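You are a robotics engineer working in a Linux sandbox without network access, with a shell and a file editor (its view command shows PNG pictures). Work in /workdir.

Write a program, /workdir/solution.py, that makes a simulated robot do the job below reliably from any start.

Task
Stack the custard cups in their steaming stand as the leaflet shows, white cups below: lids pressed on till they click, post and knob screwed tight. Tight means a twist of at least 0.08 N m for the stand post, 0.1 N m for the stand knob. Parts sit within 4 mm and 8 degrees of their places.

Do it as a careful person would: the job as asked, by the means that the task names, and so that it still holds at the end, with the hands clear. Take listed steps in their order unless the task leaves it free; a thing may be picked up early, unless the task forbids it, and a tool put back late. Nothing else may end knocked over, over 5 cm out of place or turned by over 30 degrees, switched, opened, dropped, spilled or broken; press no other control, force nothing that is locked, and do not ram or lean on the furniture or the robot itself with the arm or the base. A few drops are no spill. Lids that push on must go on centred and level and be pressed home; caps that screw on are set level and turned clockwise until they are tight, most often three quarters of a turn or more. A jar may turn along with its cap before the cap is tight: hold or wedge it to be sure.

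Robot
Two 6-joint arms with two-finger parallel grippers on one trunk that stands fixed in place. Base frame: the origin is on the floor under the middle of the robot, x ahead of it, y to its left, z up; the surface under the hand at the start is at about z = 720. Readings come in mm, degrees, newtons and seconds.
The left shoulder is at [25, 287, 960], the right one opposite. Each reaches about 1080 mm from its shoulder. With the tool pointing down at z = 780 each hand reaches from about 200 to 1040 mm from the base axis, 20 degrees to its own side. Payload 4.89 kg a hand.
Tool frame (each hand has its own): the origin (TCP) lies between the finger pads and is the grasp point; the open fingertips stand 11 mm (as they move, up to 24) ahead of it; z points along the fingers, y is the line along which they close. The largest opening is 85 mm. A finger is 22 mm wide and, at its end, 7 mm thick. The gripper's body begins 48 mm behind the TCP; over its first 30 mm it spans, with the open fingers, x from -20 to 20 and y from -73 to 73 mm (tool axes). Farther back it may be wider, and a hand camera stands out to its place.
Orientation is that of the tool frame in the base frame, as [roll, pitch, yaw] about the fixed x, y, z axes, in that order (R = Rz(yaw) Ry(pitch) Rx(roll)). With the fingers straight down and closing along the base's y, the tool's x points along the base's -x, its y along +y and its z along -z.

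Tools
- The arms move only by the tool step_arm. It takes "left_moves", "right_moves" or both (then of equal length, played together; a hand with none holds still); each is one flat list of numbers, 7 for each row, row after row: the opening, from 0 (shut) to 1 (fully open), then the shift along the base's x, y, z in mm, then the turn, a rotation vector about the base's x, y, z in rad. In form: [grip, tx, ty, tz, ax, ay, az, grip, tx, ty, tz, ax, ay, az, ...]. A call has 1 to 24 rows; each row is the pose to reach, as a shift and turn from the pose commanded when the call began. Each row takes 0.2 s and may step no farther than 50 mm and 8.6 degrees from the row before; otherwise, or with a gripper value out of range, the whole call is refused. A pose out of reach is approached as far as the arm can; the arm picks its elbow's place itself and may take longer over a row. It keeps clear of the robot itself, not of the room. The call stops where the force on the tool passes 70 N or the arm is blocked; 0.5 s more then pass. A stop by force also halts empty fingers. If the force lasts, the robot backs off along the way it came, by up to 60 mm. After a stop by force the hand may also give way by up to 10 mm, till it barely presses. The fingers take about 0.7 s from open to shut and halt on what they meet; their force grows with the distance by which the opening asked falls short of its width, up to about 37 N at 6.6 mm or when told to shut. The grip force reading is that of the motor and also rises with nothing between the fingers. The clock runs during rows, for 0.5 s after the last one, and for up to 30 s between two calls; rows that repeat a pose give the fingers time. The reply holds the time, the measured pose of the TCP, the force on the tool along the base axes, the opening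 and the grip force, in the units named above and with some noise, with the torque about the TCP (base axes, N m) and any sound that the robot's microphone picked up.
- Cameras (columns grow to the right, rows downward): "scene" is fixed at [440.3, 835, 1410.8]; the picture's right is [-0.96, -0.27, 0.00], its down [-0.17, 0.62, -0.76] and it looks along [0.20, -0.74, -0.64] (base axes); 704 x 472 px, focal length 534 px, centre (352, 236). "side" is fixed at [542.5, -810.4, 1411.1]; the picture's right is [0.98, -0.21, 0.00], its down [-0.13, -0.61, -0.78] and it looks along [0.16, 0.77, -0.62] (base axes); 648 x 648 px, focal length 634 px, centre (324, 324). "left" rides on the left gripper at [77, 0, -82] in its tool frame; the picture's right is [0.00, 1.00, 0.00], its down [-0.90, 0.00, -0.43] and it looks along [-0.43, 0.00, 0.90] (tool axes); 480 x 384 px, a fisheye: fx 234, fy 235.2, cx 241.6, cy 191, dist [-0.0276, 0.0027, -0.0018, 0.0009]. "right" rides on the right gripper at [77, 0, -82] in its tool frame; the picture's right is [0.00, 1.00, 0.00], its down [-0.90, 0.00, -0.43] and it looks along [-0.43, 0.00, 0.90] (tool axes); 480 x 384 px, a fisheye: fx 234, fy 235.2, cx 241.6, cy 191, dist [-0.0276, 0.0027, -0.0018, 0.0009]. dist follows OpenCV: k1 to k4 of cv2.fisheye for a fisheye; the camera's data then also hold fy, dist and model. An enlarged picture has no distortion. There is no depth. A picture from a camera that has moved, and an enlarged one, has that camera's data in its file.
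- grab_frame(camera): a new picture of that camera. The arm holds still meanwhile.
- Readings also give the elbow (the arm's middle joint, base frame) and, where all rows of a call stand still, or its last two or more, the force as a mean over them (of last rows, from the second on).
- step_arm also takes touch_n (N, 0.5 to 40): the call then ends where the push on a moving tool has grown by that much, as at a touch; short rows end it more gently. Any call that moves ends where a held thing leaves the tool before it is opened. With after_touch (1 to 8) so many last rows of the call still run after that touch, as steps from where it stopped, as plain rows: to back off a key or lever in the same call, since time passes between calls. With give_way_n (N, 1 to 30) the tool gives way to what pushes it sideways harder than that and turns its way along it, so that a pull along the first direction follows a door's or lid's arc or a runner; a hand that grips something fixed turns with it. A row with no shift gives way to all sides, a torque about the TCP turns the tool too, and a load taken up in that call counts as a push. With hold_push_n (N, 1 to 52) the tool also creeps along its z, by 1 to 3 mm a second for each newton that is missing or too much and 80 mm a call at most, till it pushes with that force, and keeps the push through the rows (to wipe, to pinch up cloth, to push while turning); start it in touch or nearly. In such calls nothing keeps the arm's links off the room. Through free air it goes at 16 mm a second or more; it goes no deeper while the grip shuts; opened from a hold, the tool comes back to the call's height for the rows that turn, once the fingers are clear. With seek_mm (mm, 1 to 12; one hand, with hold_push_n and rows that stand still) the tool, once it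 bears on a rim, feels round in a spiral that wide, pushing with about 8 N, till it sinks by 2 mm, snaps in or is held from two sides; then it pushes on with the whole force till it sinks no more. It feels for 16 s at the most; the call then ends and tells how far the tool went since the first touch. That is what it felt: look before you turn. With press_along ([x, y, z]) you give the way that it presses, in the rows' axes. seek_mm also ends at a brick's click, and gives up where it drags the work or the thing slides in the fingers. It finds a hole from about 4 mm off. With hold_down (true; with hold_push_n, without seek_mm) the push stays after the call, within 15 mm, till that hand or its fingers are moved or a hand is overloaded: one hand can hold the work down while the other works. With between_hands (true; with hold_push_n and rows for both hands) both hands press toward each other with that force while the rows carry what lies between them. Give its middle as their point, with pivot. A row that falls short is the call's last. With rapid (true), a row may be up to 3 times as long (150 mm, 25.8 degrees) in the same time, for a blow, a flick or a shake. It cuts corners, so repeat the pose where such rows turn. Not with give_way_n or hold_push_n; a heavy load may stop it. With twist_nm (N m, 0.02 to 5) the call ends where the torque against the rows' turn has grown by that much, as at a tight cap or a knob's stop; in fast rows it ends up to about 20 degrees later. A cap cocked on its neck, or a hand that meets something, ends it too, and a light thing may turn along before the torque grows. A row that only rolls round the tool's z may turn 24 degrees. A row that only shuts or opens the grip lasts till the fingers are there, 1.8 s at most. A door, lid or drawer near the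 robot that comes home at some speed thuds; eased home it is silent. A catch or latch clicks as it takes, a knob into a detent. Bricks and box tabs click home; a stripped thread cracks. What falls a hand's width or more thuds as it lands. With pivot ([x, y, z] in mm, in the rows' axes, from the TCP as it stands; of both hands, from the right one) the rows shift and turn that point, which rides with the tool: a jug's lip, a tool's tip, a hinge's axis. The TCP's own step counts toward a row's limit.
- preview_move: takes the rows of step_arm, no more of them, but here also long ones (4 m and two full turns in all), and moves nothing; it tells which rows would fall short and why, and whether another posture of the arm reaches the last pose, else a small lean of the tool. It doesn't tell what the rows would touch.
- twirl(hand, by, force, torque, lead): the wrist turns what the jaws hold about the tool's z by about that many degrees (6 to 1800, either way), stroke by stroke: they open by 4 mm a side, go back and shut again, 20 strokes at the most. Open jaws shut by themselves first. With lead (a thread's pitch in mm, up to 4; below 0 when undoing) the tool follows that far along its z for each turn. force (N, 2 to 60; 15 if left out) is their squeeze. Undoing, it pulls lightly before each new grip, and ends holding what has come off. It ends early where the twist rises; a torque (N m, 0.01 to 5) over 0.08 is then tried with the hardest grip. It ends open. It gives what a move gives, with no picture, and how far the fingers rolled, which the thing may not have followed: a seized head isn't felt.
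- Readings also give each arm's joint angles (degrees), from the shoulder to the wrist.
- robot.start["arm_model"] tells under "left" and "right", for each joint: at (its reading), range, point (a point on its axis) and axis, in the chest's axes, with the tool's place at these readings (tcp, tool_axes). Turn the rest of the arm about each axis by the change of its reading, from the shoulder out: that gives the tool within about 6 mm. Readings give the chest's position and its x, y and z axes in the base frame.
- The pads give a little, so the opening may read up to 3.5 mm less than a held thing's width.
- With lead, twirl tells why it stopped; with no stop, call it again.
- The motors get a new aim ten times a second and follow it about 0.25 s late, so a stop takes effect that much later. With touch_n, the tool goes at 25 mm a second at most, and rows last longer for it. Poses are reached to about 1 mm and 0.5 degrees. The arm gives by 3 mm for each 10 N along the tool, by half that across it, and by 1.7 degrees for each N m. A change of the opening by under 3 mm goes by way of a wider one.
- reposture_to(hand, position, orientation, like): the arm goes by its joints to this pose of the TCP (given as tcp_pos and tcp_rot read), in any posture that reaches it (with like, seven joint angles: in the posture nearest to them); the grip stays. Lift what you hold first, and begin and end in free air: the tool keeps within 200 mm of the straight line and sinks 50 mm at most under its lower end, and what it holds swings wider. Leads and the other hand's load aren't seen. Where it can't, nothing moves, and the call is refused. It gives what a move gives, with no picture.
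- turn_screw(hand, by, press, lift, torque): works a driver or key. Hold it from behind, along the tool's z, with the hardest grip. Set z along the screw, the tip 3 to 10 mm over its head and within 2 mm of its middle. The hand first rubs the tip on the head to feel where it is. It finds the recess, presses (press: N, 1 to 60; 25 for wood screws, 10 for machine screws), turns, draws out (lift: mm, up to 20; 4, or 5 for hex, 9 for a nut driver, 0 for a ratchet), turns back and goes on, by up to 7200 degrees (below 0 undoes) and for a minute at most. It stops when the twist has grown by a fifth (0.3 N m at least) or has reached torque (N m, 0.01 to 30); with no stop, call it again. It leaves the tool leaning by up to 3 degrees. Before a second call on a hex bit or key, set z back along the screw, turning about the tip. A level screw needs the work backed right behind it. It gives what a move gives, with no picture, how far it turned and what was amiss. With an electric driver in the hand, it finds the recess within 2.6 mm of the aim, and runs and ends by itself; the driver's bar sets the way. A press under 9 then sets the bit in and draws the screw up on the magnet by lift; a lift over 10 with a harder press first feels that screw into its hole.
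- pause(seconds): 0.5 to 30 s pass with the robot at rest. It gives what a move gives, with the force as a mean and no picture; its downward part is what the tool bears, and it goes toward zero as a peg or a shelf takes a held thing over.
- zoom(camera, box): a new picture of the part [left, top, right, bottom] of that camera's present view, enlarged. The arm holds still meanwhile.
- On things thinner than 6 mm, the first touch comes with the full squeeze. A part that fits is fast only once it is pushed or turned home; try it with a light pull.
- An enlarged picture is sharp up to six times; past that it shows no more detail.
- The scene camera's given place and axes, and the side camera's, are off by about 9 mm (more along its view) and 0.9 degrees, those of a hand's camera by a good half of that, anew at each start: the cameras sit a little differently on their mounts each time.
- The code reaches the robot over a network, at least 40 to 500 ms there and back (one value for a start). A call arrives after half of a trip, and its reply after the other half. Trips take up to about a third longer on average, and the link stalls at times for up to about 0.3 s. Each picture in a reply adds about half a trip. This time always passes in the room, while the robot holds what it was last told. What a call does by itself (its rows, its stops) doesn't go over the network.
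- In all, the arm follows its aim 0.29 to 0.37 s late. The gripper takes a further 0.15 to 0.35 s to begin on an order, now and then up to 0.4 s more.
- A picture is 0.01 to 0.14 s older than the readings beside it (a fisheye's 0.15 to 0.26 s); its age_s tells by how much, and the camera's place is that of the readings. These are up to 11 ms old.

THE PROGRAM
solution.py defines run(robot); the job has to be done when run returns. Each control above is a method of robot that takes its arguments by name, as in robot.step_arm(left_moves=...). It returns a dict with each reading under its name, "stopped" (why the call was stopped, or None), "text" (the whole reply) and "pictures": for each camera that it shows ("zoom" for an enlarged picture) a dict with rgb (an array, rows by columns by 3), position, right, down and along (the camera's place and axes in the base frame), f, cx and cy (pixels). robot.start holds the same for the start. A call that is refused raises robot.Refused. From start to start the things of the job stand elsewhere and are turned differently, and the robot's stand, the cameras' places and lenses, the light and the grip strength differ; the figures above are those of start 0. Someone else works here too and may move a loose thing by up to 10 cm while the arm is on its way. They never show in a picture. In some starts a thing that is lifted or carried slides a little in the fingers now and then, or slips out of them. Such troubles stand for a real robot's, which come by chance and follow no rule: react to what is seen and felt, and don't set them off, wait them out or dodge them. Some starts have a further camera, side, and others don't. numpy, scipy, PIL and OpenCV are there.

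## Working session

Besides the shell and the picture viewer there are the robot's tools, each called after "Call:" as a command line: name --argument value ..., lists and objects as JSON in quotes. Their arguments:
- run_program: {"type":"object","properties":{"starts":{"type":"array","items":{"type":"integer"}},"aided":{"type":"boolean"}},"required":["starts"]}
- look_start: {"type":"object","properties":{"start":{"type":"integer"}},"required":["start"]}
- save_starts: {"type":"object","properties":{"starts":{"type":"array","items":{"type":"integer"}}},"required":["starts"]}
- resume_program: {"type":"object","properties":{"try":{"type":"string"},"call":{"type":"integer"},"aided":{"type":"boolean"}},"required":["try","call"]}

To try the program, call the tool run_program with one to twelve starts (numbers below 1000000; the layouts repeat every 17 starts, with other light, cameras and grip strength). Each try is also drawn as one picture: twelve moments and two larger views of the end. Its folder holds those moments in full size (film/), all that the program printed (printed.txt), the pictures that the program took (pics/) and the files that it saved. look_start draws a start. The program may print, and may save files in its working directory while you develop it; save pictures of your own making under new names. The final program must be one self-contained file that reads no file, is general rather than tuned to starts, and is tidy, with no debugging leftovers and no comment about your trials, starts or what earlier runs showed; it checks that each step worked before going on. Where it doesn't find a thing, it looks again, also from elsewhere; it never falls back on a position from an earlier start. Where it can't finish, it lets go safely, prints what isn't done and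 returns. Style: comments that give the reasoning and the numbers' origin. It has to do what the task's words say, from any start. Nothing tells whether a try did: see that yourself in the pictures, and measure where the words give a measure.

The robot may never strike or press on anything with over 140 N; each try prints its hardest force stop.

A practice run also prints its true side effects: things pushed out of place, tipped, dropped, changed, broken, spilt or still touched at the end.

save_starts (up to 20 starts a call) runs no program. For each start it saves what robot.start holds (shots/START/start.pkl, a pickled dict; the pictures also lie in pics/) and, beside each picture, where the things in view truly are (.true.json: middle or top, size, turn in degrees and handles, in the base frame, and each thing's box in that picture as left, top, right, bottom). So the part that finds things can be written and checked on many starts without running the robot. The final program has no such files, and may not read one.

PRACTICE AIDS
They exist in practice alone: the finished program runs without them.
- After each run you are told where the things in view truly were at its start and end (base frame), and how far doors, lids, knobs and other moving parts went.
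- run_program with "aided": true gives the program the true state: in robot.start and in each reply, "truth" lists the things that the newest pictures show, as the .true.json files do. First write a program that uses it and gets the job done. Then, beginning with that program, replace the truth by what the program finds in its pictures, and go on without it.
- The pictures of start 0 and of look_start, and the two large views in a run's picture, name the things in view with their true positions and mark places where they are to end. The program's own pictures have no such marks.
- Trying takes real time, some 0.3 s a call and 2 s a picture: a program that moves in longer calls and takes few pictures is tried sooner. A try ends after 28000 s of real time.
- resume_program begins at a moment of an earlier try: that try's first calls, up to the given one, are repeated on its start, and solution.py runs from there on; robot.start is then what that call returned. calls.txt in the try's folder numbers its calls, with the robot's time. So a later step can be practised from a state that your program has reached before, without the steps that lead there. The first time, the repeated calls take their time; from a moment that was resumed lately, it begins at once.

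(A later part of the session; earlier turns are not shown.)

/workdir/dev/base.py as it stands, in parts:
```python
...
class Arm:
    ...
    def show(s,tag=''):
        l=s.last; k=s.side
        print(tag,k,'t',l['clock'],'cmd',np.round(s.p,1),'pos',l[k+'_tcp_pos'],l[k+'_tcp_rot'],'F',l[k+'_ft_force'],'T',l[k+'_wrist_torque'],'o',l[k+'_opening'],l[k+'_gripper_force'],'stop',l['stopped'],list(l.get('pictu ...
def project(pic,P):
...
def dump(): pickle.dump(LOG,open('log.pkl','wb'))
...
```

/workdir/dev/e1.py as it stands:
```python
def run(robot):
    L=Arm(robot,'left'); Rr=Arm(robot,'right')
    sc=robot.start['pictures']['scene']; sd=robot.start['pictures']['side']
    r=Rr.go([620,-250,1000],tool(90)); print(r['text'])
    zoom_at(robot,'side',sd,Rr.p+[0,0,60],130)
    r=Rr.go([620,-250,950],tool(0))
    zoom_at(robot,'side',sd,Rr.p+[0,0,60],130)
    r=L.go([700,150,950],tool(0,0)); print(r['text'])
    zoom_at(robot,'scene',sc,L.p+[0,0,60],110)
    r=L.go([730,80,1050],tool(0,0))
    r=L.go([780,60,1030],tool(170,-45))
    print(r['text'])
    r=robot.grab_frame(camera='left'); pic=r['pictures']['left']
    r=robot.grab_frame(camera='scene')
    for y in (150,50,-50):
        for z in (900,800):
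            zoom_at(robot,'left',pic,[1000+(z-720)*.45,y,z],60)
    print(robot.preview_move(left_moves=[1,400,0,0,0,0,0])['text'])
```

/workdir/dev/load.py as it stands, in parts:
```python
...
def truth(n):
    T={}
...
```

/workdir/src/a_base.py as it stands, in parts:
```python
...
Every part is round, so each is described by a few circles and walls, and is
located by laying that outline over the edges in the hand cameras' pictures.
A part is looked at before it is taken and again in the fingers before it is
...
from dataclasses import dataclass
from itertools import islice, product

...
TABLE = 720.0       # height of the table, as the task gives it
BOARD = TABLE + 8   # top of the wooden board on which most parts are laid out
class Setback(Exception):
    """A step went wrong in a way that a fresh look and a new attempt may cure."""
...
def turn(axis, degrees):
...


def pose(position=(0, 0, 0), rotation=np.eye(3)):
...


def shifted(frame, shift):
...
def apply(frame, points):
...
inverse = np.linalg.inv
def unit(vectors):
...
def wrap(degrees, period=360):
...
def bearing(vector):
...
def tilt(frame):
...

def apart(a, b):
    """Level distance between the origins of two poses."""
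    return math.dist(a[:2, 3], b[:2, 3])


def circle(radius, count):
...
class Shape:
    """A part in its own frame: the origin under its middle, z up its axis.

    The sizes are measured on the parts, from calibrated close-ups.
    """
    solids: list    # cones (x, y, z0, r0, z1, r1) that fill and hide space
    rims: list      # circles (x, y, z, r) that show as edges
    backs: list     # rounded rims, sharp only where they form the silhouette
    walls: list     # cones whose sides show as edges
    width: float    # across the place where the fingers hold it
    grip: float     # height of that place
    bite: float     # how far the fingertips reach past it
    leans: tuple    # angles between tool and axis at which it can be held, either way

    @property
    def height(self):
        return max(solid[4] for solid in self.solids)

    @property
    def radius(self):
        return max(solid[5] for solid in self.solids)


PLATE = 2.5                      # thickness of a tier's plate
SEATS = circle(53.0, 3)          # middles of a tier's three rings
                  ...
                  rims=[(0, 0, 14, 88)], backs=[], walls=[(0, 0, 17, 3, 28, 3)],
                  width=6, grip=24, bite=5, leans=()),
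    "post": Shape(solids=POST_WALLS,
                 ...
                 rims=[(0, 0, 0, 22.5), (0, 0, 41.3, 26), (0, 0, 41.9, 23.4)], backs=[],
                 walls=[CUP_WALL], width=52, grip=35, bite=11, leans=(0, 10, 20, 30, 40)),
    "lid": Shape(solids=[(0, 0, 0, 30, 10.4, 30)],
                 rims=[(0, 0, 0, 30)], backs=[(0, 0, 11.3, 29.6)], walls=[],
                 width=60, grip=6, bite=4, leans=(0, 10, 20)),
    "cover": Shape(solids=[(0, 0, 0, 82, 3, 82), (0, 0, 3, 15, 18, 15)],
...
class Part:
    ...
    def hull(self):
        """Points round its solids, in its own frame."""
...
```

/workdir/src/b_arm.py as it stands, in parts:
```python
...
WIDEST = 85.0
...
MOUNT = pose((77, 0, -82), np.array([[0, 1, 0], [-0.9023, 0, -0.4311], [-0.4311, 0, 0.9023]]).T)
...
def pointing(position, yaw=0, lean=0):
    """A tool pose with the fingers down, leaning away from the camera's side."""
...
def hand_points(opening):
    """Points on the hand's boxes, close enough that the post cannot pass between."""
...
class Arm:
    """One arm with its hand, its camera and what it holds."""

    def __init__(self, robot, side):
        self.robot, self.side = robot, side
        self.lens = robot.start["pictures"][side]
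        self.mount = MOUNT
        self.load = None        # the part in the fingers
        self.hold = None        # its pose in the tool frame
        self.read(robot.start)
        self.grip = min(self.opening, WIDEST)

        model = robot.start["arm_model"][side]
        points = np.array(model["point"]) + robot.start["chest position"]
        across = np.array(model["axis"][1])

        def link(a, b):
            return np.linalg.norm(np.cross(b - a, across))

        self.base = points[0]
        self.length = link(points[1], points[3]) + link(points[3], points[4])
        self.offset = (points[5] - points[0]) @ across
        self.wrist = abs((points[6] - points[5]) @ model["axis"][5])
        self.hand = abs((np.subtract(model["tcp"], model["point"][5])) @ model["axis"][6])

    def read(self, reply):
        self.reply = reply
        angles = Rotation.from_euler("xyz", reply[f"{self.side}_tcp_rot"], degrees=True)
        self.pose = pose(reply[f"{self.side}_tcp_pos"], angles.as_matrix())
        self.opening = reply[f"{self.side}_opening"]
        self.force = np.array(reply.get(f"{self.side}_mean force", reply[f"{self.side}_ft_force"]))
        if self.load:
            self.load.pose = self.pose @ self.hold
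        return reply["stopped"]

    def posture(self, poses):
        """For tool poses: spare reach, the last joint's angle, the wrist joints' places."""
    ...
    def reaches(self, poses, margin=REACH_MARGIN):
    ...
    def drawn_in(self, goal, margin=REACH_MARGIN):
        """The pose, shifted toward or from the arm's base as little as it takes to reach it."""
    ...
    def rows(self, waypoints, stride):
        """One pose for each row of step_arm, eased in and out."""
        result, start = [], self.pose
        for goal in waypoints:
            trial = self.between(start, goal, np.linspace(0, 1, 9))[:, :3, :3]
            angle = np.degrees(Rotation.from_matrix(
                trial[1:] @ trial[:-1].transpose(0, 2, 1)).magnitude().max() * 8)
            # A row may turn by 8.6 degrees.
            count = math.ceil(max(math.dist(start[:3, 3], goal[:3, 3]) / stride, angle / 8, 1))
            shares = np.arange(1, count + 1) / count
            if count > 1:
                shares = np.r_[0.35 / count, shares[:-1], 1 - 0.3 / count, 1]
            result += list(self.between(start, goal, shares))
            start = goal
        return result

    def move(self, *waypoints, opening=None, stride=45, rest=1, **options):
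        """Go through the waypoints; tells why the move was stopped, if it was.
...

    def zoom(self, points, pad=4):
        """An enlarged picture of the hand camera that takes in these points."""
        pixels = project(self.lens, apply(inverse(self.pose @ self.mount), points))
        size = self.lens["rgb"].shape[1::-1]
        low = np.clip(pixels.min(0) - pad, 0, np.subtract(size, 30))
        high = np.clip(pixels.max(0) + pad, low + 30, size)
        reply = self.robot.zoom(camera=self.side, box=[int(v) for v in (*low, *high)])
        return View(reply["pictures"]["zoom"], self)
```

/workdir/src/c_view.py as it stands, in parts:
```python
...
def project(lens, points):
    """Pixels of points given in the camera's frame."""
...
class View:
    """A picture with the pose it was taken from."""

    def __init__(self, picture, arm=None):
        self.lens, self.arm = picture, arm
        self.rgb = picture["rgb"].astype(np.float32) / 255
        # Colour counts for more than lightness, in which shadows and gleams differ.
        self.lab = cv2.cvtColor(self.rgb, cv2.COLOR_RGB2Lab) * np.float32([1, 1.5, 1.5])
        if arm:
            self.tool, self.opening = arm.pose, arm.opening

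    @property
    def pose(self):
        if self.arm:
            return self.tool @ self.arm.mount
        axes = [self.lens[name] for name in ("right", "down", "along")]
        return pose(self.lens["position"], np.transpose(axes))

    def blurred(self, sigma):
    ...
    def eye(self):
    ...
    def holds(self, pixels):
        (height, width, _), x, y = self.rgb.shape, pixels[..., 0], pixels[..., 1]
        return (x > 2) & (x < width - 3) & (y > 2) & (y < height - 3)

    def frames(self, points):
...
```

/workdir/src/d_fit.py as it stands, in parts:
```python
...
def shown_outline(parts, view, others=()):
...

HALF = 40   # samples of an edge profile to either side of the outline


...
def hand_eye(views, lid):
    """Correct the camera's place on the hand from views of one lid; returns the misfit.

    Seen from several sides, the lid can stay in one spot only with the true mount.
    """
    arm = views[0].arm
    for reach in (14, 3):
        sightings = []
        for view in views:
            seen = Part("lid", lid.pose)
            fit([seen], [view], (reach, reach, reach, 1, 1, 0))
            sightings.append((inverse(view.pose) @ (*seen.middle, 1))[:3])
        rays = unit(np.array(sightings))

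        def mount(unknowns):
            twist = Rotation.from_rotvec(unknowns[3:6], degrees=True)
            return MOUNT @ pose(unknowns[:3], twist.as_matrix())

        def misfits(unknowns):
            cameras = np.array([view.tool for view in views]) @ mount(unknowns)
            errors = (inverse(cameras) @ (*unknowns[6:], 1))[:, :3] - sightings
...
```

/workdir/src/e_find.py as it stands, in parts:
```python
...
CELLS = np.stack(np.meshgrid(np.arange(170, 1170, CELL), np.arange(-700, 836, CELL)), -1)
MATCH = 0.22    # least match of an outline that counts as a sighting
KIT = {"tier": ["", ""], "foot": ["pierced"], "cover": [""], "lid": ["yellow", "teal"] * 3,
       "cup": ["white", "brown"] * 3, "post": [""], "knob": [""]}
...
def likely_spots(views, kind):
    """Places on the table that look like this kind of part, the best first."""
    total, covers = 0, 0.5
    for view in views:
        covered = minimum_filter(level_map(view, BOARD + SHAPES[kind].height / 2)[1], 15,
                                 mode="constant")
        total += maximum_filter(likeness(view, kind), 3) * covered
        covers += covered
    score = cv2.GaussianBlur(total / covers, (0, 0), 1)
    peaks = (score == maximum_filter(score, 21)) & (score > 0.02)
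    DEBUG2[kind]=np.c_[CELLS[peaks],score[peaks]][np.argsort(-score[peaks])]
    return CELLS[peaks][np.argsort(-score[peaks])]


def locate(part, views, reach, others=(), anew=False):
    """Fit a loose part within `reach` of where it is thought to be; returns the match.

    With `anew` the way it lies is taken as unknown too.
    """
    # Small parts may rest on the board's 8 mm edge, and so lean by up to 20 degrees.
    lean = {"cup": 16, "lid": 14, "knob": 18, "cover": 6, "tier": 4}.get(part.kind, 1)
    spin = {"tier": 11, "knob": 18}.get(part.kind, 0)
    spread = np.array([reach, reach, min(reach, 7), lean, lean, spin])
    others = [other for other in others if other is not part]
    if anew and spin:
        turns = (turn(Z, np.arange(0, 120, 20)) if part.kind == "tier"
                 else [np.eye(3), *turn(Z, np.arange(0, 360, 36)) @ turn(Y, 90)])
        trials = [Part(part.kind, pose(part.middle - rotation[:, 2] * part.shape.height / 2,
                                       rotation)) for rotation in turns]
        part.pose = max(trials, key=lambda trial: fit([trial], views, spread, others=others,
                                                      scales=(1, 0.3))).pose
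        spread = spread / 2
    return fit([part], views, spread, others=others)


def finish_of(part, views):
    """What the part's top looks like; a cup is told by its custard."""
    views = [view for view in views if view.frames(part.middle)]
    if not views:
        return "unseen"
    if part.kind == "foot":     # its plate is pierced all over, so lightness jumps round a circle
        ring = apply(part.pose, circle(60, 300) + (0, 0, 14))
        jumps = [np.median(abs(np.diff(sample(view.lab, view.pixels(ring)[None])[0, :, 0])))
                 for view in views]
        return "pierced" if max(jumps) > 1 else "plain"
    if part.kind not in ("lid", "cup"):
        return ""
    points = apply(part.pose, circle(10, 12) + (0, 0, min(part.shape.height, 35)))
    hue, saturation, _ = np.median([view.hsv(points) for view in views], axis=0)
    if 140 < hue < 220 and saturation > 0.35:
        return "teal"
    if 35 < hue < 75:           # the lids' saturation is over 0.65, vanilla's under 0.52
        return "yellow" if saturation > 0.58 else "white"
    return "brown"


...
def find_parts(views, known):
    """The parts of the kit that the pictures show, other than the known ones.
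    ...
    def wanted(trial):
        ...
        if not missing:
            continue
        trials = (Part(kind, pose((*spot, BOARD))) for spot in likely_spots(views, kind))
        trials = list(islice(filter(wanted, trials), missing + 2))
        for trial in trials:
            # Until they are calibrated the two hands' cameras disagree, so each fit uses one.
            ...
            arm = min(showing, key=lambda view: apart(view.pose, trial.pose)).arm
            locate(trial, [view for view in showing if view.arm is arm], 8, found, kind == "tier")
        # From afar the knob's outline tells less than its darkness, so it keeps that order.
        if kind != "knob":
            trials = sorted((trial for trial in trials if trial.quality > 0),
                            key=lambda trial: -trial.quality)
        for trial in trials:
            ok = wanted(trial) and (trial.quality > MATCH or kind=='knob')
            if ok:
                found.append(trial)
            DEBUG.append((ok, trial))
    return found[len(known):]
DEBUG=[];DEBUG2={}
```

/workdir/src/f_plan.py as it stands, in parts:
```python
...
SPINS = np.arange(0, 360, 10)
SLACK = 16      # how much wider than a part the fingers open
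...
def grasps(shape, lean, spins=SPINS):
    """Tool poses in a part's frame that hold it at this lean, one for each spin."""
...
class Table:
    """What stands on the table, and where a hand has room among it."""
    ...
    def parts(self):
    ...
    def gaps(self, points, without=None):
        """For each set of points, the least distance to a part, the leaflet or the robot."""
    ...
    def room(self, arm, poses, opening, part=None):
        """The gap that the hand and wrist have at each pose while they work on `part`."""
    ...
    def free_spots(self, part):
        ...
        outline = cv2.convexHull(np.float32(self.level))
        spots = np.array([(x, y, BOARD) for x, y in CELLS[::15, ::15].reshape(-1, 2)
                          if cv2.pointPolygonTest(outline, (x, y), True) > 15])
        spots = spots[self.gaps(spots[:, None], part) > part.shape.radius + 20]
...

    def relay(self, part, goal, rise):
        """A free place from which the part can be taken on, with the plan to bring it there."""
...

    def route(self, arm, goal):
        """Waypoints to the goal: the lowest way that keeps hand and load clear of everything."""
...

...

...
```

View /workdir/start0/pics/000_side.png

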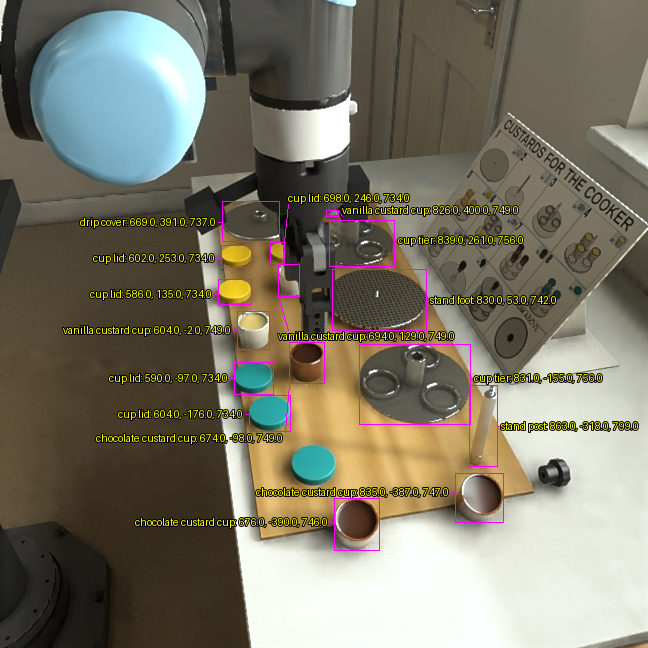

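```bash
cd /workdir; python - <<'E'
p='/workdir/src/c_view.py'; s=open(p).read()
a=s.index('    def __init__(self, picture, arm=None):'); b=s.index('    @property\n    def pose')
s=s[:a]+'''    def __init__(self, picture, arm=None):
        self.lens, self.arm = picture, arm
        if arm:
            self.tool, self.opening = arm.pose, arm.opening

    @cached_property
    def rgb(self):
        return self.lens["rgb"].astype(np.float32) / 255

    @cached_property
    def lab(self):
        """Colour counts for more than lightness here, in which shadows and gleams differ."""
        return cv2.cvtColor(self.rgb, cv2.COLOR_RGB2Lab) * np.float32([1, 1.5, 1.5])

'''+s[b:]
s=s.replace("(height, width, _), x, y = self.rgb.shape,",'(height, width, _), x, y = self.lens["rgb"].shape,')
open(p,'w').write(s)
p='/workdir/src/a_base.py'; s=open(p).read()
s=s.replace('from itertools','from functools import cached_property\nfrom itertools')
s=s.replace("leans=(0, 10, 20, 30, 40)),\n    \"lid\"","leans=(0, 5, 10, 20, 30, 40)),\n    \"lid\"").replace("bite=4, leans=(0, 10, 20))","bite=4, leans=(0, 5, 10, 15, 20))")
open(p,'w').write(s)

p='/workdir/src/b_arm.py'; s=open(p).read()
a=s.index('    def zoom(self')
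s=s[:a]+'''    def go(self, *waypoints, **options):
        """A move that nothing should stop."""
        stopped = self.move(*waypoints, **options)
        if stopped:
            raise Setback(f"the {self.side} arm was stopped: {stopped}")

    def settle(self, goal, **options):
        """Go to the pose and take out what the joints' play leaves."""
        for _ in range(4):
            self.go(goal, **options)
            if math.dist(self.pose[:3, 3], goal[:3, 3]) < 0.35:
                break

    def picture(self, box):
        reply = self.robot.zoom(camera=self.side, box=[int(edge) for edge in box])
        return View(reply["pictures"]["zoom"], self)

    def look(self, parts, margin):
        """An enlarged picture of the hand camera that takes in the parts and a margin."""
        points = np.vstack([apply(part.pose, part.hull()) for part in parts])
        points = (points[:, None] + circle(margin, 4)).reshape(-1, 3)
        pixels = project(self.lens, apply(inverse(self.pose @ self.mount), points))
        size = np.array(self.lens["rgb"].shape[1::-1])
        # A box under a sixth of the picture's width would show no more detail.
        least = size[0] / 6
        low, high = pixels.min(0).clip(0, size), pixels.max(0).clip(0, size)
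        middle = ((low + high) / 2).clip(least / 2, size - least / 2)
        return self.picture([*np.minimum(low, middle - least / 2),
                             *np.maximum(high, middle + least / 2)])
'''
s=s.replace('''        self.mount = MOUNT
''','''        self.mount, self.calibrated = MOUNT, False
''')
open(p,'w').write(s)

p='/workdir/src/e_find.py'; s=open(p).read()
s=s.replace('''def finish_of(part, views):''','''def ground_part(part, views, others):
    """Use that a loose part rests either flat on the board or table, or leans on both."""
    others = [other for other in others if other is not part]
    level = min((BOARD, TABLE), key=lambda height: abs(part.pose[2, 3] - height))
    if tilt(part.pose) < 3 and abs(part.pose[2, 3] - level) < 3:
        part.pose = pose((*part.pose[:2, 3], level), turn(Z, bearing(part.pose[:3, 0])))
        fit([part], views, (3, 3, 0, 0, 0, 2 * (part.kind == "tier")), others=others, scales=FINE)


def finish_of(part, views):''')
open(p,'w').write(s)

p='/workdir/src/d_fit.py'; s=open(p).read()
s=s.replace("HALF = 40   # samples of an edge profile to either side of the outline","HALF = 40           # samples of an edge profile to either side of the outline\nFINE = (1, 0.3)     # two rounds of fitting are enough when little is unknown")
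s=s.replace('''    for reach in (14, 3):
        sightings = []
        for view in views:
            seen = Part("lid", lid.pose)
            fit([seen], [view], (reach, reach, reach, 1, 1, 0))
            sightings.append((inverse(view.pose) @ (*seen.middle, 1))[:3])
''','''    for spread in ((14, 14, 14, 12, 12, 0), (3, 3, 3, 1, 1, 0)):
        sightings, axes = [], []
        for view in views:
            seen = Part("lid", lid.pose)
            if fit([seen], [view], spread) < MATCH:
                return math.inf
            sightings.append((inverse(view.pose) @ (*seen.middle, 1))[:3])
            axes.append(seen.pose[:3, 2])
        lid.pose = pose(lid.pose[:3, 3], upright(np.median(axes, axis=0)))
''')
s=s.replace("FINE = (1, 0.3) ","MATCH = 0.22        # least match of an outline that counts as a sighting\nFINE = (1, 0.3) ")
open(p,'w').write(s)
p='/workdir/src/e_find.py'; s=open(p).read()
s=s.replace("MATCH = 0.22    # least match of an outline that counts as a sighting\n","").replace("scales=(1, 0.3)","scales=FINE")
s=s.replace('''    if anew and spin:
        turns = (turn(Z, np.arange(0, 120, 20)) if part.kind == "tier"
                 else [np.eye(3), *turn(Z, np.arange(0, 360, 36)) @ turn(Y, 90)])
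''','''    if anew:
        turns = [np.eye(3)]
        if part.kind == "tier":
            turns = turn(Z, np.arange(0, 120, 20))
        elif part.kind == "knob":
            turns += list(turn(Z, np.arange(0, 360, 36)) @ turn(Y, 90))
        elif part.kind in ("cup", "lid"):
            turns += list(turn(circle(1, 4), np.array(14)))
''')
s=s.replace("8, found, kind == \"tier\")","8, found, kind == \"tier\")")
s=s.replace("    DEBUG2[kind]=np.c_[CELLS[peaks],score[peaks]][np.argsort(-score[peaks])]\n","")
s=s.replace('''            ok = wanted(trial) and (trial.quality > MATCH or kind=='knob')
            if ok:
                found.append(trial)
            DEBUG.append((ok, trial))
''','''            if wanted(trial):
                found.append(trial)
''').replace("DEBUG=[];DEBUG2={}\n","").replace("if trial.quality > 0)","if trial.quality > MATCH)")
open(p,'w').write(s)
p='/workdir/src/a_base.py'; s=open(p).read()
s=s.replace('''def apart(a, b):''','''def upright(axis):
    """The smallest rotation that takes z to this axis."""
    return Rotation.align_vectors([axis], [Z])[0].as_matrix()


def apart(a, b):''')
open(p,'w').write(s)
p='/workdir/src/f_plan.py'; s=open(p).read()
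s=s.replace("(x, y), True) > 15]","(x, y), True) > 30]")
s=s.replace('''    def route(self, arm, goal):''','''    def landing(self, arm, goal, rise):
        """The goal, spun about its axis so that the hand can best set its load there."""
        spins = SPINS[::len(SPINS) // 3] if arm.load.kind == "tier" else SPINS
        goals = goal @ pose(rotation=turn(Z, spins))
        costs = self.costs(arm, goals @ inverse(arm.hold), arm.load, rise)
        if costs.min() == np.inf:
            raise Setback(f"the {arm.load.name} cannot be set down as it is held")
        return spins[costs.argmin()]

    def lookout(self, arm, hover, parts):
        """A pose at or near `hover` from which the load hides little of these parts."""
        view, load, options = View(arm.lens, arm), Part(arm.load.kind, hover), []
        for offset in np.vstack([np.zeros(3), *(circle(r, 8) + Z * 30 for r in (70, 140, 200))]):
            view.tool = shifted(hover, offset)
            load.pose = view.tool @ arm.hold
            cloud = np.vstack([apply(view.tool, hand_points(arm.grip)), apply(load.pose, load.hull())])
            if not options or arm.reaches(view.tool) and self.gaps(cloud, arm.load) > 15:
                seen = len(shown_outline(parts, view, [load, *self.stack])[0])
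                options.append((seen / (1 + np.linalg.norm(offset) / 120), view.tool))
        return max(options, key=lambda option: option[0])[1]

    def route(self, arm, goal):''')
open(p,'w').write(s)
E
cat > src/g_job.py <<'E'


# ------------------------------------------------------------------- the job

ORDER = ["pierced foot", "post", "tier", *["white cup"] * 3, *["yellow lid"] * 3,
         "tier", *["brown cup"] * 3, *["teal lid"] * 3, "cover", "knob"]
# Twist asked for: the task's 0.08 and 0.1, and more than the sensor's noise on top.
TWIST = {"post": 0.14, "knob": 0.17}
PITCH = 1.0     # of the M6 threads
TOUCH = 4       # a touch that stands clear of the force sensor's noise


class Job:
    def __init__(self, robot):
        self.robot = robot
        self.arms = [Arm(robot, side) for side in ("left", "right")]
        self.table = Table(self.arms)
        self.stack = self.table.stack
        self.busy = None        # the arm that is over the table; the other is parked
        self.tight = set()

    # ---- moving about

    def park(self, arm):
        if arm.load is None:
            arm.grip = WIDEST if self.table.room(arm, arm.pose[None], WIDEST)[0] > 5 else arm.grip
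        home = pointing((500, math.copysign(560, arm.base[1]), 1080))
        arm.go(*self.table.route(arm, home), rest=0)

    def travel(self, arm, goal, **options):
        if self.busy not in (arm, None):
            self.park(self.busy)
        self.busy = arm
        # A load is carried at 150 mm/s, so that it doesn't swing.
        arm.go(*self.table.route(arm, goal), stride=30 if arm.load else 45, **options)

    # ---- finding things

    def sweep(self, centre, back, offsets):
        """Wide pictures from 340 mm above the table, half of them with each hand."""
        views = []
        for offset in offsets:
            arm = max(self.arms, key=lambda arm: arm.base[1] * offset)
            spot = pointing((centre[0] - back, centre[1] + offset, 1060), lean=10)
            self.travel(arm, arm.drawn_in(spot), opening=WIDEST)
            views.append(arm.picture((110, 30, 374, 270)))      # all that is above the fingers
        return views

    def survey(self):
        """Find every part that is not yet stacked, looking again from elsewhere if need be."""
        if self.stack:
            centre = self.stack[0].middle
        else:   # the fixed camera is too coarse for the small parts, but shows where to look
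            glimpsed = find_parts([View(self.robot.start["pictures"]["scene"])], [])
            discs = [part.middle for part in glimpsed if part.kind in ("foot", "tier")]
            centre = np.mean(discs, axis=0) if discs else (800, 0)
        if len(self.stack) == 1:
            self.stack.clear()      # the bare foot is as loose as anything
        found, self.views = [], []
        for back, offsets in ((140, (-390, -130, 130, 390)), (260, (460, 200, -40, -300, -540)),
                              (30, (-460, -200, 60, 320))):
            views = self.sweep(centre, back, offsets)
            self.views += views
            found += find_parts(views, self.stack + found)
            centre = next((part.middle for part in self.stack + found if part.kind == "foot"), centre)
            if len(self.stack + found) == len(ORDER):
                break
        self.stack += [part for part in found if part.kind == "foot"]
        self.table.loose = [part for part in found if part.kind != "foot"]
        if not self.stack:
            raise Setback("the stand's foot was not found")

    def calibrate(self, arm):
        """Look at one lid from six sides and distances to learn where the camera sits."""
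        def lookouts(lid):
            facing = bearing(lid.middle - arm.base)
            for distance, yaw, lean, aside in ((200, 0, 0, 110), (110, 0, 25, 0), (110, 65, -15, 0),
                                               (70, 65, 0, 0), (70, -65, 0, 0), (130, -65, 0, -80)):
                aimed = pointing(lid.middle, facing + yaw, lean)
                spot = aimed @ pose((0, aside, -distance))
                if arm.reaches(spot) and self.table.room(arm, spot[None], WIDEST)[0] > 12:
                    yield spot

        lids = [part for part in self.table.loose if part.kind == "lid"]
        if not lids:
            raise Setback("no lid was found")
        lid = min(lids, key=lambda lid: abs(math.dist(lid.middle, arm.base) - 650)
                  + 10 * tilt(lid.pose) - 500 * len(list(lookouts(lid))))
        views = []
        for spot in lookouts(lid):
            self.travel(arm, spot, rest=2)
            views.append(arm.look([lid], 18))
        if len(views) < 4 or hand_eye(views, lid) > 0.8:
            arm.mount = MOUNT
            raise Setback(f"the {lid.name} did not stay where it was seen")
        arm.calibrated = True

    def chart(self):
        """With both cameras calibrated, place all parts anew and note where the board is."""
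        for part in self.table.parts:
            locate(part, [view for view in self.views if view.frames(part.middle)], 9, self.table.parts)
        foot = self.stack[0]
        foot.pose = pose((*foot.pose[:2, 3], BOARD))
        self.table.level = [part.middle[:2] for part in self.table.parts if part.kind != "knob"
                            and part.middle[2] - part.shape.height / 2 > BOARD - 3]

    def sight_stand(self, arm, support):
        """Measure where the stand is, and in it the part that takes the next one."""
        view = arm.look(self.stack, 10)
        others = self.table.parts
        spin = 4 * (len(self.stack) > 2)
        if fit(self.stack, [view], (8, 8, 0, 0, 0, spin), self.stack[0].pose, others) < MATCH:
            raise Setback("the stand is not where it was")
        if support.kind in ("tier", "cup"):    # these have some play
            fit([support], [view], (1.5, 1.5, 0, 0, 0, 2 * (support.kind == "tier")),
                others=others, scales=FINE)

    # ---- taking and setting down

    def close_in(self, part, plan):
        """Bring the open fingers round the part, looking twice on the way.

        Returns False if it lies so differently that the grasp has to be chosen anew.
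        """
        arm, shape, before = plan.arm, part.shape, part.pose
        tool = part.pose @ grasps(shape, plan.lean, plan.spin)
        # Come straight down, as far as that is possible between the fingers.
        up = unit(Z - tool[:3, 1] * tool[2, 1])
        clear = apply(part.pose, part.hull())[:, 2].max() - tool[2, 3] + 36
        self.travel(arm, arm.drawn_in(shifted(tool, up * (clear + 50))), opening=shape.width + SLACK)
        views = [arm.look([part], 14)]
        if locate(part, views, 10, self.table.parts, anew=part.quality != 1) < MATCH:
            raise Setback(f"the {part.name} is not where it was seen")
        turned = np.degrees(np.arccos(np.clip(before[:3, 2] @ part.pose[:3, 2], -1, 1)))
        if part.kind == "tier":
            part.pose = part.pose @ pose(rotation=turn(Z, 120 * round(
                wrap(bearing(before[:3, 0]) - bearing(part.pose[:3, 0])) / 120)))
        if turned > 5 or math.dist(before[:3, 3], part.pose[:3, 3]) > 6:
            part.quality = 1
            return False

        def grasp():
            spin = bearing(-tool[:3, 1] @ part.pose[:3, :3]) + 90
            return part.pose @ grasps(shape, plan.lean, spin)

        arm.go(shifted(grasp(), up * clear))
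        views.append(arm.look([part], 8))
        if locate(Part(part.kind, part.pose), views[1:], 3, set(self.table.parts) - {part}) < MATCH:
            raise Setback(f"the {part.name} is not where it was seen")
        locate(part, views, 2, self.table.parts)
        ground_part(part, views, self.table.parts)
        arm.settle(shifted(grasp(), up * (clear - 8)))
        if arm.move(grasp(), touch_n=TOUCH):
            raise Setback(f"the fingers met something on their way round the {part.name}")
        return True

    def grip(self, arm, part):
        """Shut the fingers on the part, and check by their opening that they have it."""
        arm.go(opening=part.shape.width - 8, rest=3)
        if not -4 < arm.opening - part.shape.width < 2:
            raise Setback(f"the fingers did not close on the {part.name}")
        hold = inverse(arm.pose) @ part.pose
        hold[1, 3] -= (hold @ (0, 0, part.shape.grip, 1))[1]    # they have centred it
        arm.load, arm.hold = part, hold

    def sight_load(self, arm):
        """Measure how the part sits in the fingers; it may have slid or swung."""
        part = arm.load
        axis, across = part.pose[:3, 2], arm.pose[:3, 1]
        frame = pose(part.pose[:3, 3] + axis * part.shape.grip,
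                     np.c_[np.cross(across, axis), unit(across - axis * (across @ axis)), axis])
        spread = (5, 0.7, 5, 1.5, 10, 4 * (part.kind == "tier"))
        if fit([part], [arm.look([part], 10)], spread, frame) < MATCH:
            raise Setback(f"the {part.name} is not in the fingers as it was")
        arm.hold = inverse(arm.pose) @ part.pose

    def release(self, arm, rise):
        part, arm.load = arm.load, None
        arm.go(opening=part.shape.width + SLACK, rest=2)
        arm.go(arm.drawn_in(shifted(arm.pose, Z * rise)))

    def lower(self, arm, goal):
        """Lower the load until it touches; returns how far above the goal it is then."""
        stopped = arm.move(shifted(goal, -2 * Z) @ inverse(arm.hold), touch_n=TOUCH)
        if stopped and "as was asked" not in stopped:
            raise Setback(f"the {arm.side} arm was stopped: {stopped}")
        return arm.load.pose[2, 3] - goal[2, 3]

    def press(self, arm, force, **options):
        arm.move(rest=5, hold_push_n=force, press_along=[0, 0, -1], **options)

    def set_down(self, arm, goal):
        """Put the load on a free spot."""
        goal = goal @ pose(rotation=turn(Z, self.table.landing(arm, goal, 40)))
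        self.travel(arm, shifted(goal, Z * 55) @ inverse(arm.hold))
        self.sight_load(arm)
        arm.go(shifted(goal, Z * 6) @ inverse(arm.hold))
        self.lower(arm, goal)
        self.release(arm, 50)

    def take(self, candidates, goal, rise):
        """Pick up the handiest of the candidates for this goal, by way of a free spot if need be."""
        for _ in range(6):
            plans = [(self.table.plan(part, goal, rise), part) for part in candidates]
            direct = [(plan, part) for plan, part in plans if plan]
            if direct:
                stop, (plan, part) = None, min(direct, key=lambda option: option[0].cost)
            else:
                part = candidates[0]
                stop, plan = self.table.relay(part, goal, rise)
            if self.close_in(part, plan):
                arm = plan.arm
                self.grip(arm, part)
                arm.go(shifted(arm.pose, Z * 30), stride=15)
                if stop is None:
                    return arm
                self.set_down(arm, stop)
        raise Setback(f"the {candidates[0].name} could not be picked up")

    # ---- the steps of the leaflet

    def next_place(self):
        """The part that carries the next one, the place for that, and from how high it is guided."""
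        kind = ORDER[len(self.stack)].split()[-1]
        foot, post = self.stack[0], self.stack[:2][-1]
        tiers = [part for part in self.stack if part.kind == "tier"]
        on_tier = self.stack[self.stack.index(tiers[-1]) + 1:] if tiers else []
        if kind == "post":
            return foot, foot.pose @ pose(Z * 16.5), 11.5
        if kind == "cup":
            return tiers[-1], tiers[-1].pose @ pose(SEATS[2 - len(on_tier)] + Z * PLATE), 8
        if kind == "lid":
            return on_tier[-3], on_tier[-3].pose @ pose(Z * 33), 9
        if kind == "knob":
            return post, post.pose @ pose(Z * 129), 14
        # One ring faces the robot; that keeps the other two from being right behind the post.
        height, facing = BOARD + 14, 180 + wrap(bearing(self.stand_arm.base - foot.middle) - 180) / 3
        if tiers:
            height, facing = tiers[-1].pose[2, 3] + 56, bearing(tiers[-1].pose[:3, 0])
        return post, pose((*post.pose[:2, 3], height), turn(Z, facing)), post.pose[2, 3] + 143 - height

    @property
    def stand_arm(self):
        return min(self.arms, key=lambda arm: math.dist(arm.base, self.stack[0].middle))

    def draw_foot_near(self):
        """Slide the foot toward the nearer arm if that can hardly reach over it upright."""
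        foot, arm = self.stack[0], self.stand_arm

        def spare(spot):
            return arm.posture(pointing((*spot[:2], BOARD + 185)))[0]

        if spare(foot.middle) > 25:
            return
        # At most 40 mm, so that it stays within the 5 cm that the task allows.
        shifts = np.vstack([circle(radius, 24) for radius in range(0, 41, 5)])
        rim = foot.pose[:3, 3] + circle(foot.shape.radius, 60)
        shifts = shifts[self.table.gaps(rim + shifts[:, None], foot) > 4]
        if not len(shifts):
            return
        shift = max(shifts, key=lambda shift: min(spare(foot.middle + shift), 35) - np.linalg.norm(shift) / 20)
        plan = self.table.plan(foot, shifted(foot.pose, shift), 30)
        if plan and self.close_in(foot, plan):
            self.grip(plan.arm, foot)
            plan.arm.go(shifted(plan.arm.pose, shift), stride=6)
            self.release(plan.arm, 60)

    def seat(self, arm, goal, guided):
        """Lower the load onto its place and press it home; tells whether it went."""
        part = arm.load
        arm.go(shifted(goal, Z * (guided + 12)) @ inverse(arm.hold))
        arm.settle(shifted(goal, Z * (guided + 4)) @ inverse(arm.hold))
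        above = self.lower(arm, goal)
        if part.kind == "lid":
            self.press(arm, 25)
            return part.pose[2, 3] - goal[2, 3] < 2
        if part.kind in TWIST:
            self.press(arm, 8)
            if part.pose[2, 3] - goal[2, 3] > 6:
                self.press(arm, 8, seek_mm=3)
            return part.pose[2, 3] - goal[2, 3] < 6
        for _ in range(2):
            if above > 2 and part.kind != "cup":
                self.press(arm, 8, seek_mm=3)
                above = self.lower(arm, shifted(part.pose, Z * (goal[2, 3] - part.pose[2, 3])))
        return above < 3

    def stack_next(self):
        name = ORDER[len(self.stack)]
        candidates = [part for part in self.table.loose if part.name == name]
        if not candidates:
            raise Setback(f"no {name} was found")
        support, goal, guided = self.next_place()
        rise = guided + 25
        arm = self.take(candidates, goal, rise)
        part = arm.load
        for _ in range(3):
            spin = pose(rotation=turn(Z, self.table.landing(arm, goal, rise)))
            hover = arm.drawn_in(shifted(goal @ spin, Z * (guided + 45)) @ inverse(arm.hold))
            self.travel(arm, self.table.lookout(arm, hover, self.stack))
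            self.sight_stand(arm, support)
            if not np.allclose(arm.pose, hover, atol=5):
                self.travel(arm, hover)
            self.sight_load(arm)
            goal = self.next_place()[1]
            if self.seat(arm, goal @ spin, guided):
                break
            arm.go(shifted(arm.pose, Z * (goal[2, 3] + rise - part.pose[2, 3])), stride=15)
        else:
            raise Setback(f"the {name} would not go into its place")
        self.release(arm, guided + 55)
        part.pose = goal
        self.table.loose.remove(part)
        self.stack.append(part)
        self.check(arm, part)

    def check(self, arm, part):
        seen = Part(part.kind, part.pose)
        fit([seen], [arm.look([part], 10)], (3, 3, 3, 4, 4, 4 * (part.kind == "tier")),
            others=self.stack[:-1])

    def screw(self, part):
        """Turn the post or the knob clockwise until the wrist feels it tight."""
        arm, shape = self.stand_arm, part.shape
        holds = part.pose @ grasps(shape, 0)
        spare, roll, _ = arm.posture(holds)
        tool = holds[abs(roll).argmin()]
        self.travel(arm, arm.drawn_in(shifted(tool, Z * 75)), opening=shape.width + SLACK)
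        self.sight_stand(arm, part)
        tool = shifted(part.pose @ grasps(shape, 0)[abs(roll).argmin()], Z * 3)
        arm.settle(shifted(tool, Z * (shape.height - shape.grip + shape.bite + 4)), opening=shape.width + SLACK)
        if arm.move(tool, touch_n=TOUCH):
            raise Setback(f"the fingers met something on their way round the {part.name}")
        arm.settle(tool)
        for _ in range(2):
            stopped = arm.read(self.robot.twirl(hand=arm.side, by=1800, force=20,
                                                torque=TWIST[part.kind], lead=PITCH))
            if stopped:
                break
        arm.go(opening=shape.width + SLACK)
        arm.go(arm.drawn_in(shifted(arm.pose, Z * 70)))
        if not stopped or "twist" not in stopped:
            raise Setback(f"the {part.name} did not come tight")
        self.tight.add(part)

    def work(self):
        for arm in self.arms:
            self.park(arm)
        self.survey()
        for arm in self.arms:
            self.calibrate(arm)
        self.chart()
        self.draw_foot_near()
        while True:
            top = self.stack[-1]
            if top.kind in TWIST and top not in self.tight:
                self.screw(top)
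            elif len(self.stack) < len(ORDER):
                self.stack_next()
            else:
                break
        self.park(self.busy)


def run(robot):
    Job(robot).work()
E
sed -i 's/width=6, grip=24, bite=5, leans=())/width=6, grip=24, bite=5, leans=(0, 10, 20))/' src/a_base.py
cat > dev/trace.py <<'E'


# ================= development tracing (not part of the final program)
import pickle, time, traceback, os
cv2.setNumThreads(1)
np.set_printoptions(precision=1, suppress=True, linewidth=200)
_T = open('trace.txt', 'w'); _N = [0, 0.0]; _JOB = [None]
def _log(*a): print(f'{_N[0]:4d} {_N[1]:6.1f}', *a, file=_T, flush=True)
class _Spy:
    def __init__(s, robot): s._r = robot; s.start = robot.start; s.Refused = robot.Refused
    def __getattr__(s, name):
        f = getattr(s._r, name)
        def call(**k):
            r = f(**k); _N[0] += 1; _N[1] = r.get('clock', _N[1])
            if name == 'zoom': return r
            side = 'left' if 'left_moves' in k else 'right' if 'right_moves' in k else k.get('hand', 'left')
            rows = k.get(side + '_moves'); opt = {a: b for a, b in k.items() if 'moves' not in a and a != 'press_along'}
            extra = {a: b for a, b in r.items() if a not in ('text', 'pictures', 'clock', 'stopped', 'truth', 'chest position', 'chest axes') and not a.startswith(('left_', 'right_'))}
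            _log('   ', name, side[0], f'{len(rows)//7}r g{rows[-7]*85:.0f}' if rows else '', opt or '', np.array(r[side + '_tcp_pos']), 'F', np.array(r.get(side + '_mean force', r[side + '_ft_force'])), 'T', r[side + '_wrist_torque'], 'o', r[side + '_opening'], r[side + '_gripper_force'], r['stopped'] or '', extra or '')
            if name != 'step_arm' or 'seek_mm' in k: _log('     TEXT', r['text'][:500].replace('\n', ' | '))
            return r
        return call
def _short(x):
    if isinstance(x, Part): return f'{x.name}@{x.pose[:3,3]}t{tilt(x.pose):.1f}y{bearing(x.pose[:3,0]):.1f}q{x.quality:.2f}'
    if isinstance(x, Arm): return x.side
    if isinstance(x, Plan): return f'plan({x.arm.side},{x.lean},{x.spin},{x.cost:.1f})'
    if isinstance(x, np.ndarray): return str(x[:3, 3]) if x.shape == (4, 4) else str(x)
    if isinstance(x, (list, tuple)): return '[' + ','.join(map(_short, x)) + ']'
    if isinstance(x, float): return f'{x:.2f}'
    return str(x)
def _wrap(name):
    f = getattr(Job, name)
    def g(self, *a, **k):
        _log('>', name, *map(_short, a)); r = f(self, *a, **k)
        if name in ('survey', 'chart'): _log('<', name, _short(self.table.parts))
        elif name == 'calibrate': _log('<', name, (a[0].mount - MOUNT)[:3, 3])
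        elif r is not None: _log('<', name, _short(r))
        if name in ('stack_next', 'screw', 'draw_foot_near'): _save(self)
        return r
    setattr(Job, name, g)
def _save(job):
    pickle.dump(dict(stack=[(p.kind, p.pose, p.finish) for p in job.stack], loose=[(p.kind, p.pose, p.finish) for p in job.table.loose], level=job.table.level,
                     mounts=[a.mount for a in job.arms], busy=job.busy and job.busy.side, tight=[p.kind for p in job.tight], extra=getattr(job, '_extra', None)), open(f'state_{_N[0]:04d}.pkl', 'wb'))
for _n in [n for n, f in vars(Job).items() if callable(f) and n not in ('__init__', 'travel', 'next_place', 'work', 'sweep', 'press', 'release', 'park')]: _wrap(_n)
_fit0 = fit; _LAST = {}
def fit(parts, views, spread, frame=None, others=(), scales=(1, 0.35, 0.12)):
    before = parts[0].pose; q = _fit0(parts, views, spread, frame, others, scales)
    v = views[-1] if views else None
    if v is not None and getattr(v, 'n', None):
        _log('      fit', len(parts), len(views), _short(parts[0]), 'd', parts[0].pose[:3, 3] - before[:3, 3]) if scales != FINE or max(spread) < 5 else None
        if scales != FINE or max(spread) < 5:
            im = v.lens['rgb'][:, :, ::-1].copy()
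            for u in v.pixels(shown_outline(parts, v, others)[0]): cv2.circle(im, (int(u[0] * 16), int(u[1] * 16)), 14, (255, 0, 255), -1, cv2.LINE_AA, 4)
            cv2.imwrite(f'v{v.n:04d}.jpg', im)
    return q
_look0 = Arm.look
def _look(self, parts, margin):
    v = _look0(self, parts, margin); v.n = _N[0]
    pickle.dump(dict(lens={k: x for k, x in v.lens.items() if k != 'rgb'}, tool=v.tool, opening=v.opening, mount=self.mount, parts=[(p.kind, p.pose) for p in parts],
                     others=[(p.kind, p.pose) for p in _JOB[0].table.parts if p not in parts]), open(f'v{v.n:04d}.pkl', 'wb'))
    return v
Arm.look = _look
_init0 = Job.__init__
def _init(self, robot): _JOB[0] = self; _init0(self, robot)
Job.__init__ = _init
_run0 = run
def run(robot):
    try: _run0(_Spy(robot))
    except BaseException as e:
        _log(traceback.format_exc()); print('FAILED', _N, repr(e)[:200])
    print('stacked', len(_JOB[0].stack), 'cpu', round(time.process_time()))
E
cat > dev/build.sh <<'E'
#!/bin/bash
cd /workdir; cat src/[a-z]_*.py "$@" > solution.py; python -m pyflakes solution.py 2>/dev/null; python -c "import ast;ast.parse(open('solution.py').read())"; wc -l solution.py
E
chmod +x dev/build.sh; dev/build.sh dev/trace.py
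cat > /tmp/c.py <<'E'
exec(open('/workdir/dev/load.py').read())
for n in range(17):
    st=pickle.load(open(f'/workdir/shots/{n}/start.pkl','rb')); t=time.time()
    F=find_parts([View(st['pictures']['scene'])],[]); f=[t['centre'] for t in truth(n) if t['name']=='stand foot'][0]
    print(n,len(F),[(p.kind,(p.middle-f)[:2].round().tolist(),round(p.quality,2)) for p in F if p.kind in('foot','tier')],round(time.time()-t,1))
E
python /tmp/c.py
```

```text
1399 solution.py
0 17 [('tier', [2.0, -239.0], 0.42), ('tier', [11.0, 188.0], 0.41)] 6.1
1 18 [('tier', [33.0, -194.0], 0.38), ('tier', [20.0, 227.0], 0.32), ('foot', [16.0, 13.0], 0.4)] 5.6
2 18 [('tier', [13.0, -194.0], 0.32), ('tier', [-7.0, 184.0], 0.32), ('foot', [-10.0, -13.0], 0.38)] 5.1
3 17 [('tier', [-8.0, -201.0], 0.41), ('tier', [-8.0, 200.0], 0.4)] 6.0
4 17 [('tier', [11.0, -166.0], 0.3), ('tier', [7.0, 236.0], 0.28), ('foot', [5.0, 33.0], 0.39)] 5.6
5 18 [('tier', [-6.0, 313.0], 0.4), ('tier', [-13.0, -186.0], 0.35), ('foot', [-13.0, 15.0], 0.43)] 6.5
6 18 [('tier', [14.0, 214.0], 0.42), ('tier', [17.0, -215.0], 0.42), ('foot', [11.0, -0.0], 0.45)] 4.6
7 18 [('tier', [-4.0, -203.0], 0.38), ('tier', [-10.0, 215.0], 0.29), ('foot', [-12.0, 5.0], 0.44)] 5.6
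8 17 [('tier', [6.0, -212.0], 0.33), ('tier', [2.0, 202.0], 0.31)] 5.5
9 18 [('tier', [4.0, 232.0], 0.33), ('tier', [9.0, -197.0], 0.32), ('foot', [3.0, 19.0], 0.43)] 5.9
10 17 [('tier', [33.0, -261.0], 0.33), ('tier', [31.0, 175.0], 0.29), ('foot', [27.0, -40.0], 0.4)] 6.0
11 17 [('tier', [-1.0, -206.0], 0.41), ('tier', [-8.0, 207.0], 0.32), ('foot', [-8.0, 2.0], 0.38)] 5.8
12 18 [('tier', [1.0, -226.0], 0.3), ('tier', [1.0, 198.0], 0.25), ('foot', [-4.0, -13.0], 0.39)] 5.9
13 18 [('tier', [17.0, -190.0], 0.35), ('tier', [13.0, 216.0], 0.3), ('foot', [11.0, 13.0], 0.41)] 6.1
14 15 [('tier', [14.0, 204.0], 0.35), ('tier', [19.0, -224.0], 0.32)] 5.8
15 18 [('tier', [33.0, -210.0], 0.35), ('tier', [26.0, 213.0], 0.32), ('foot', [26.0, 1.0], 0.4)] 6.0
16 18 [('tier', [-3.0, -216.0], 0.32), ('tier', [-9.0, 205.0], 0.31), ('foot', [-11.0, -5.0], 0.48)] 6.1
```

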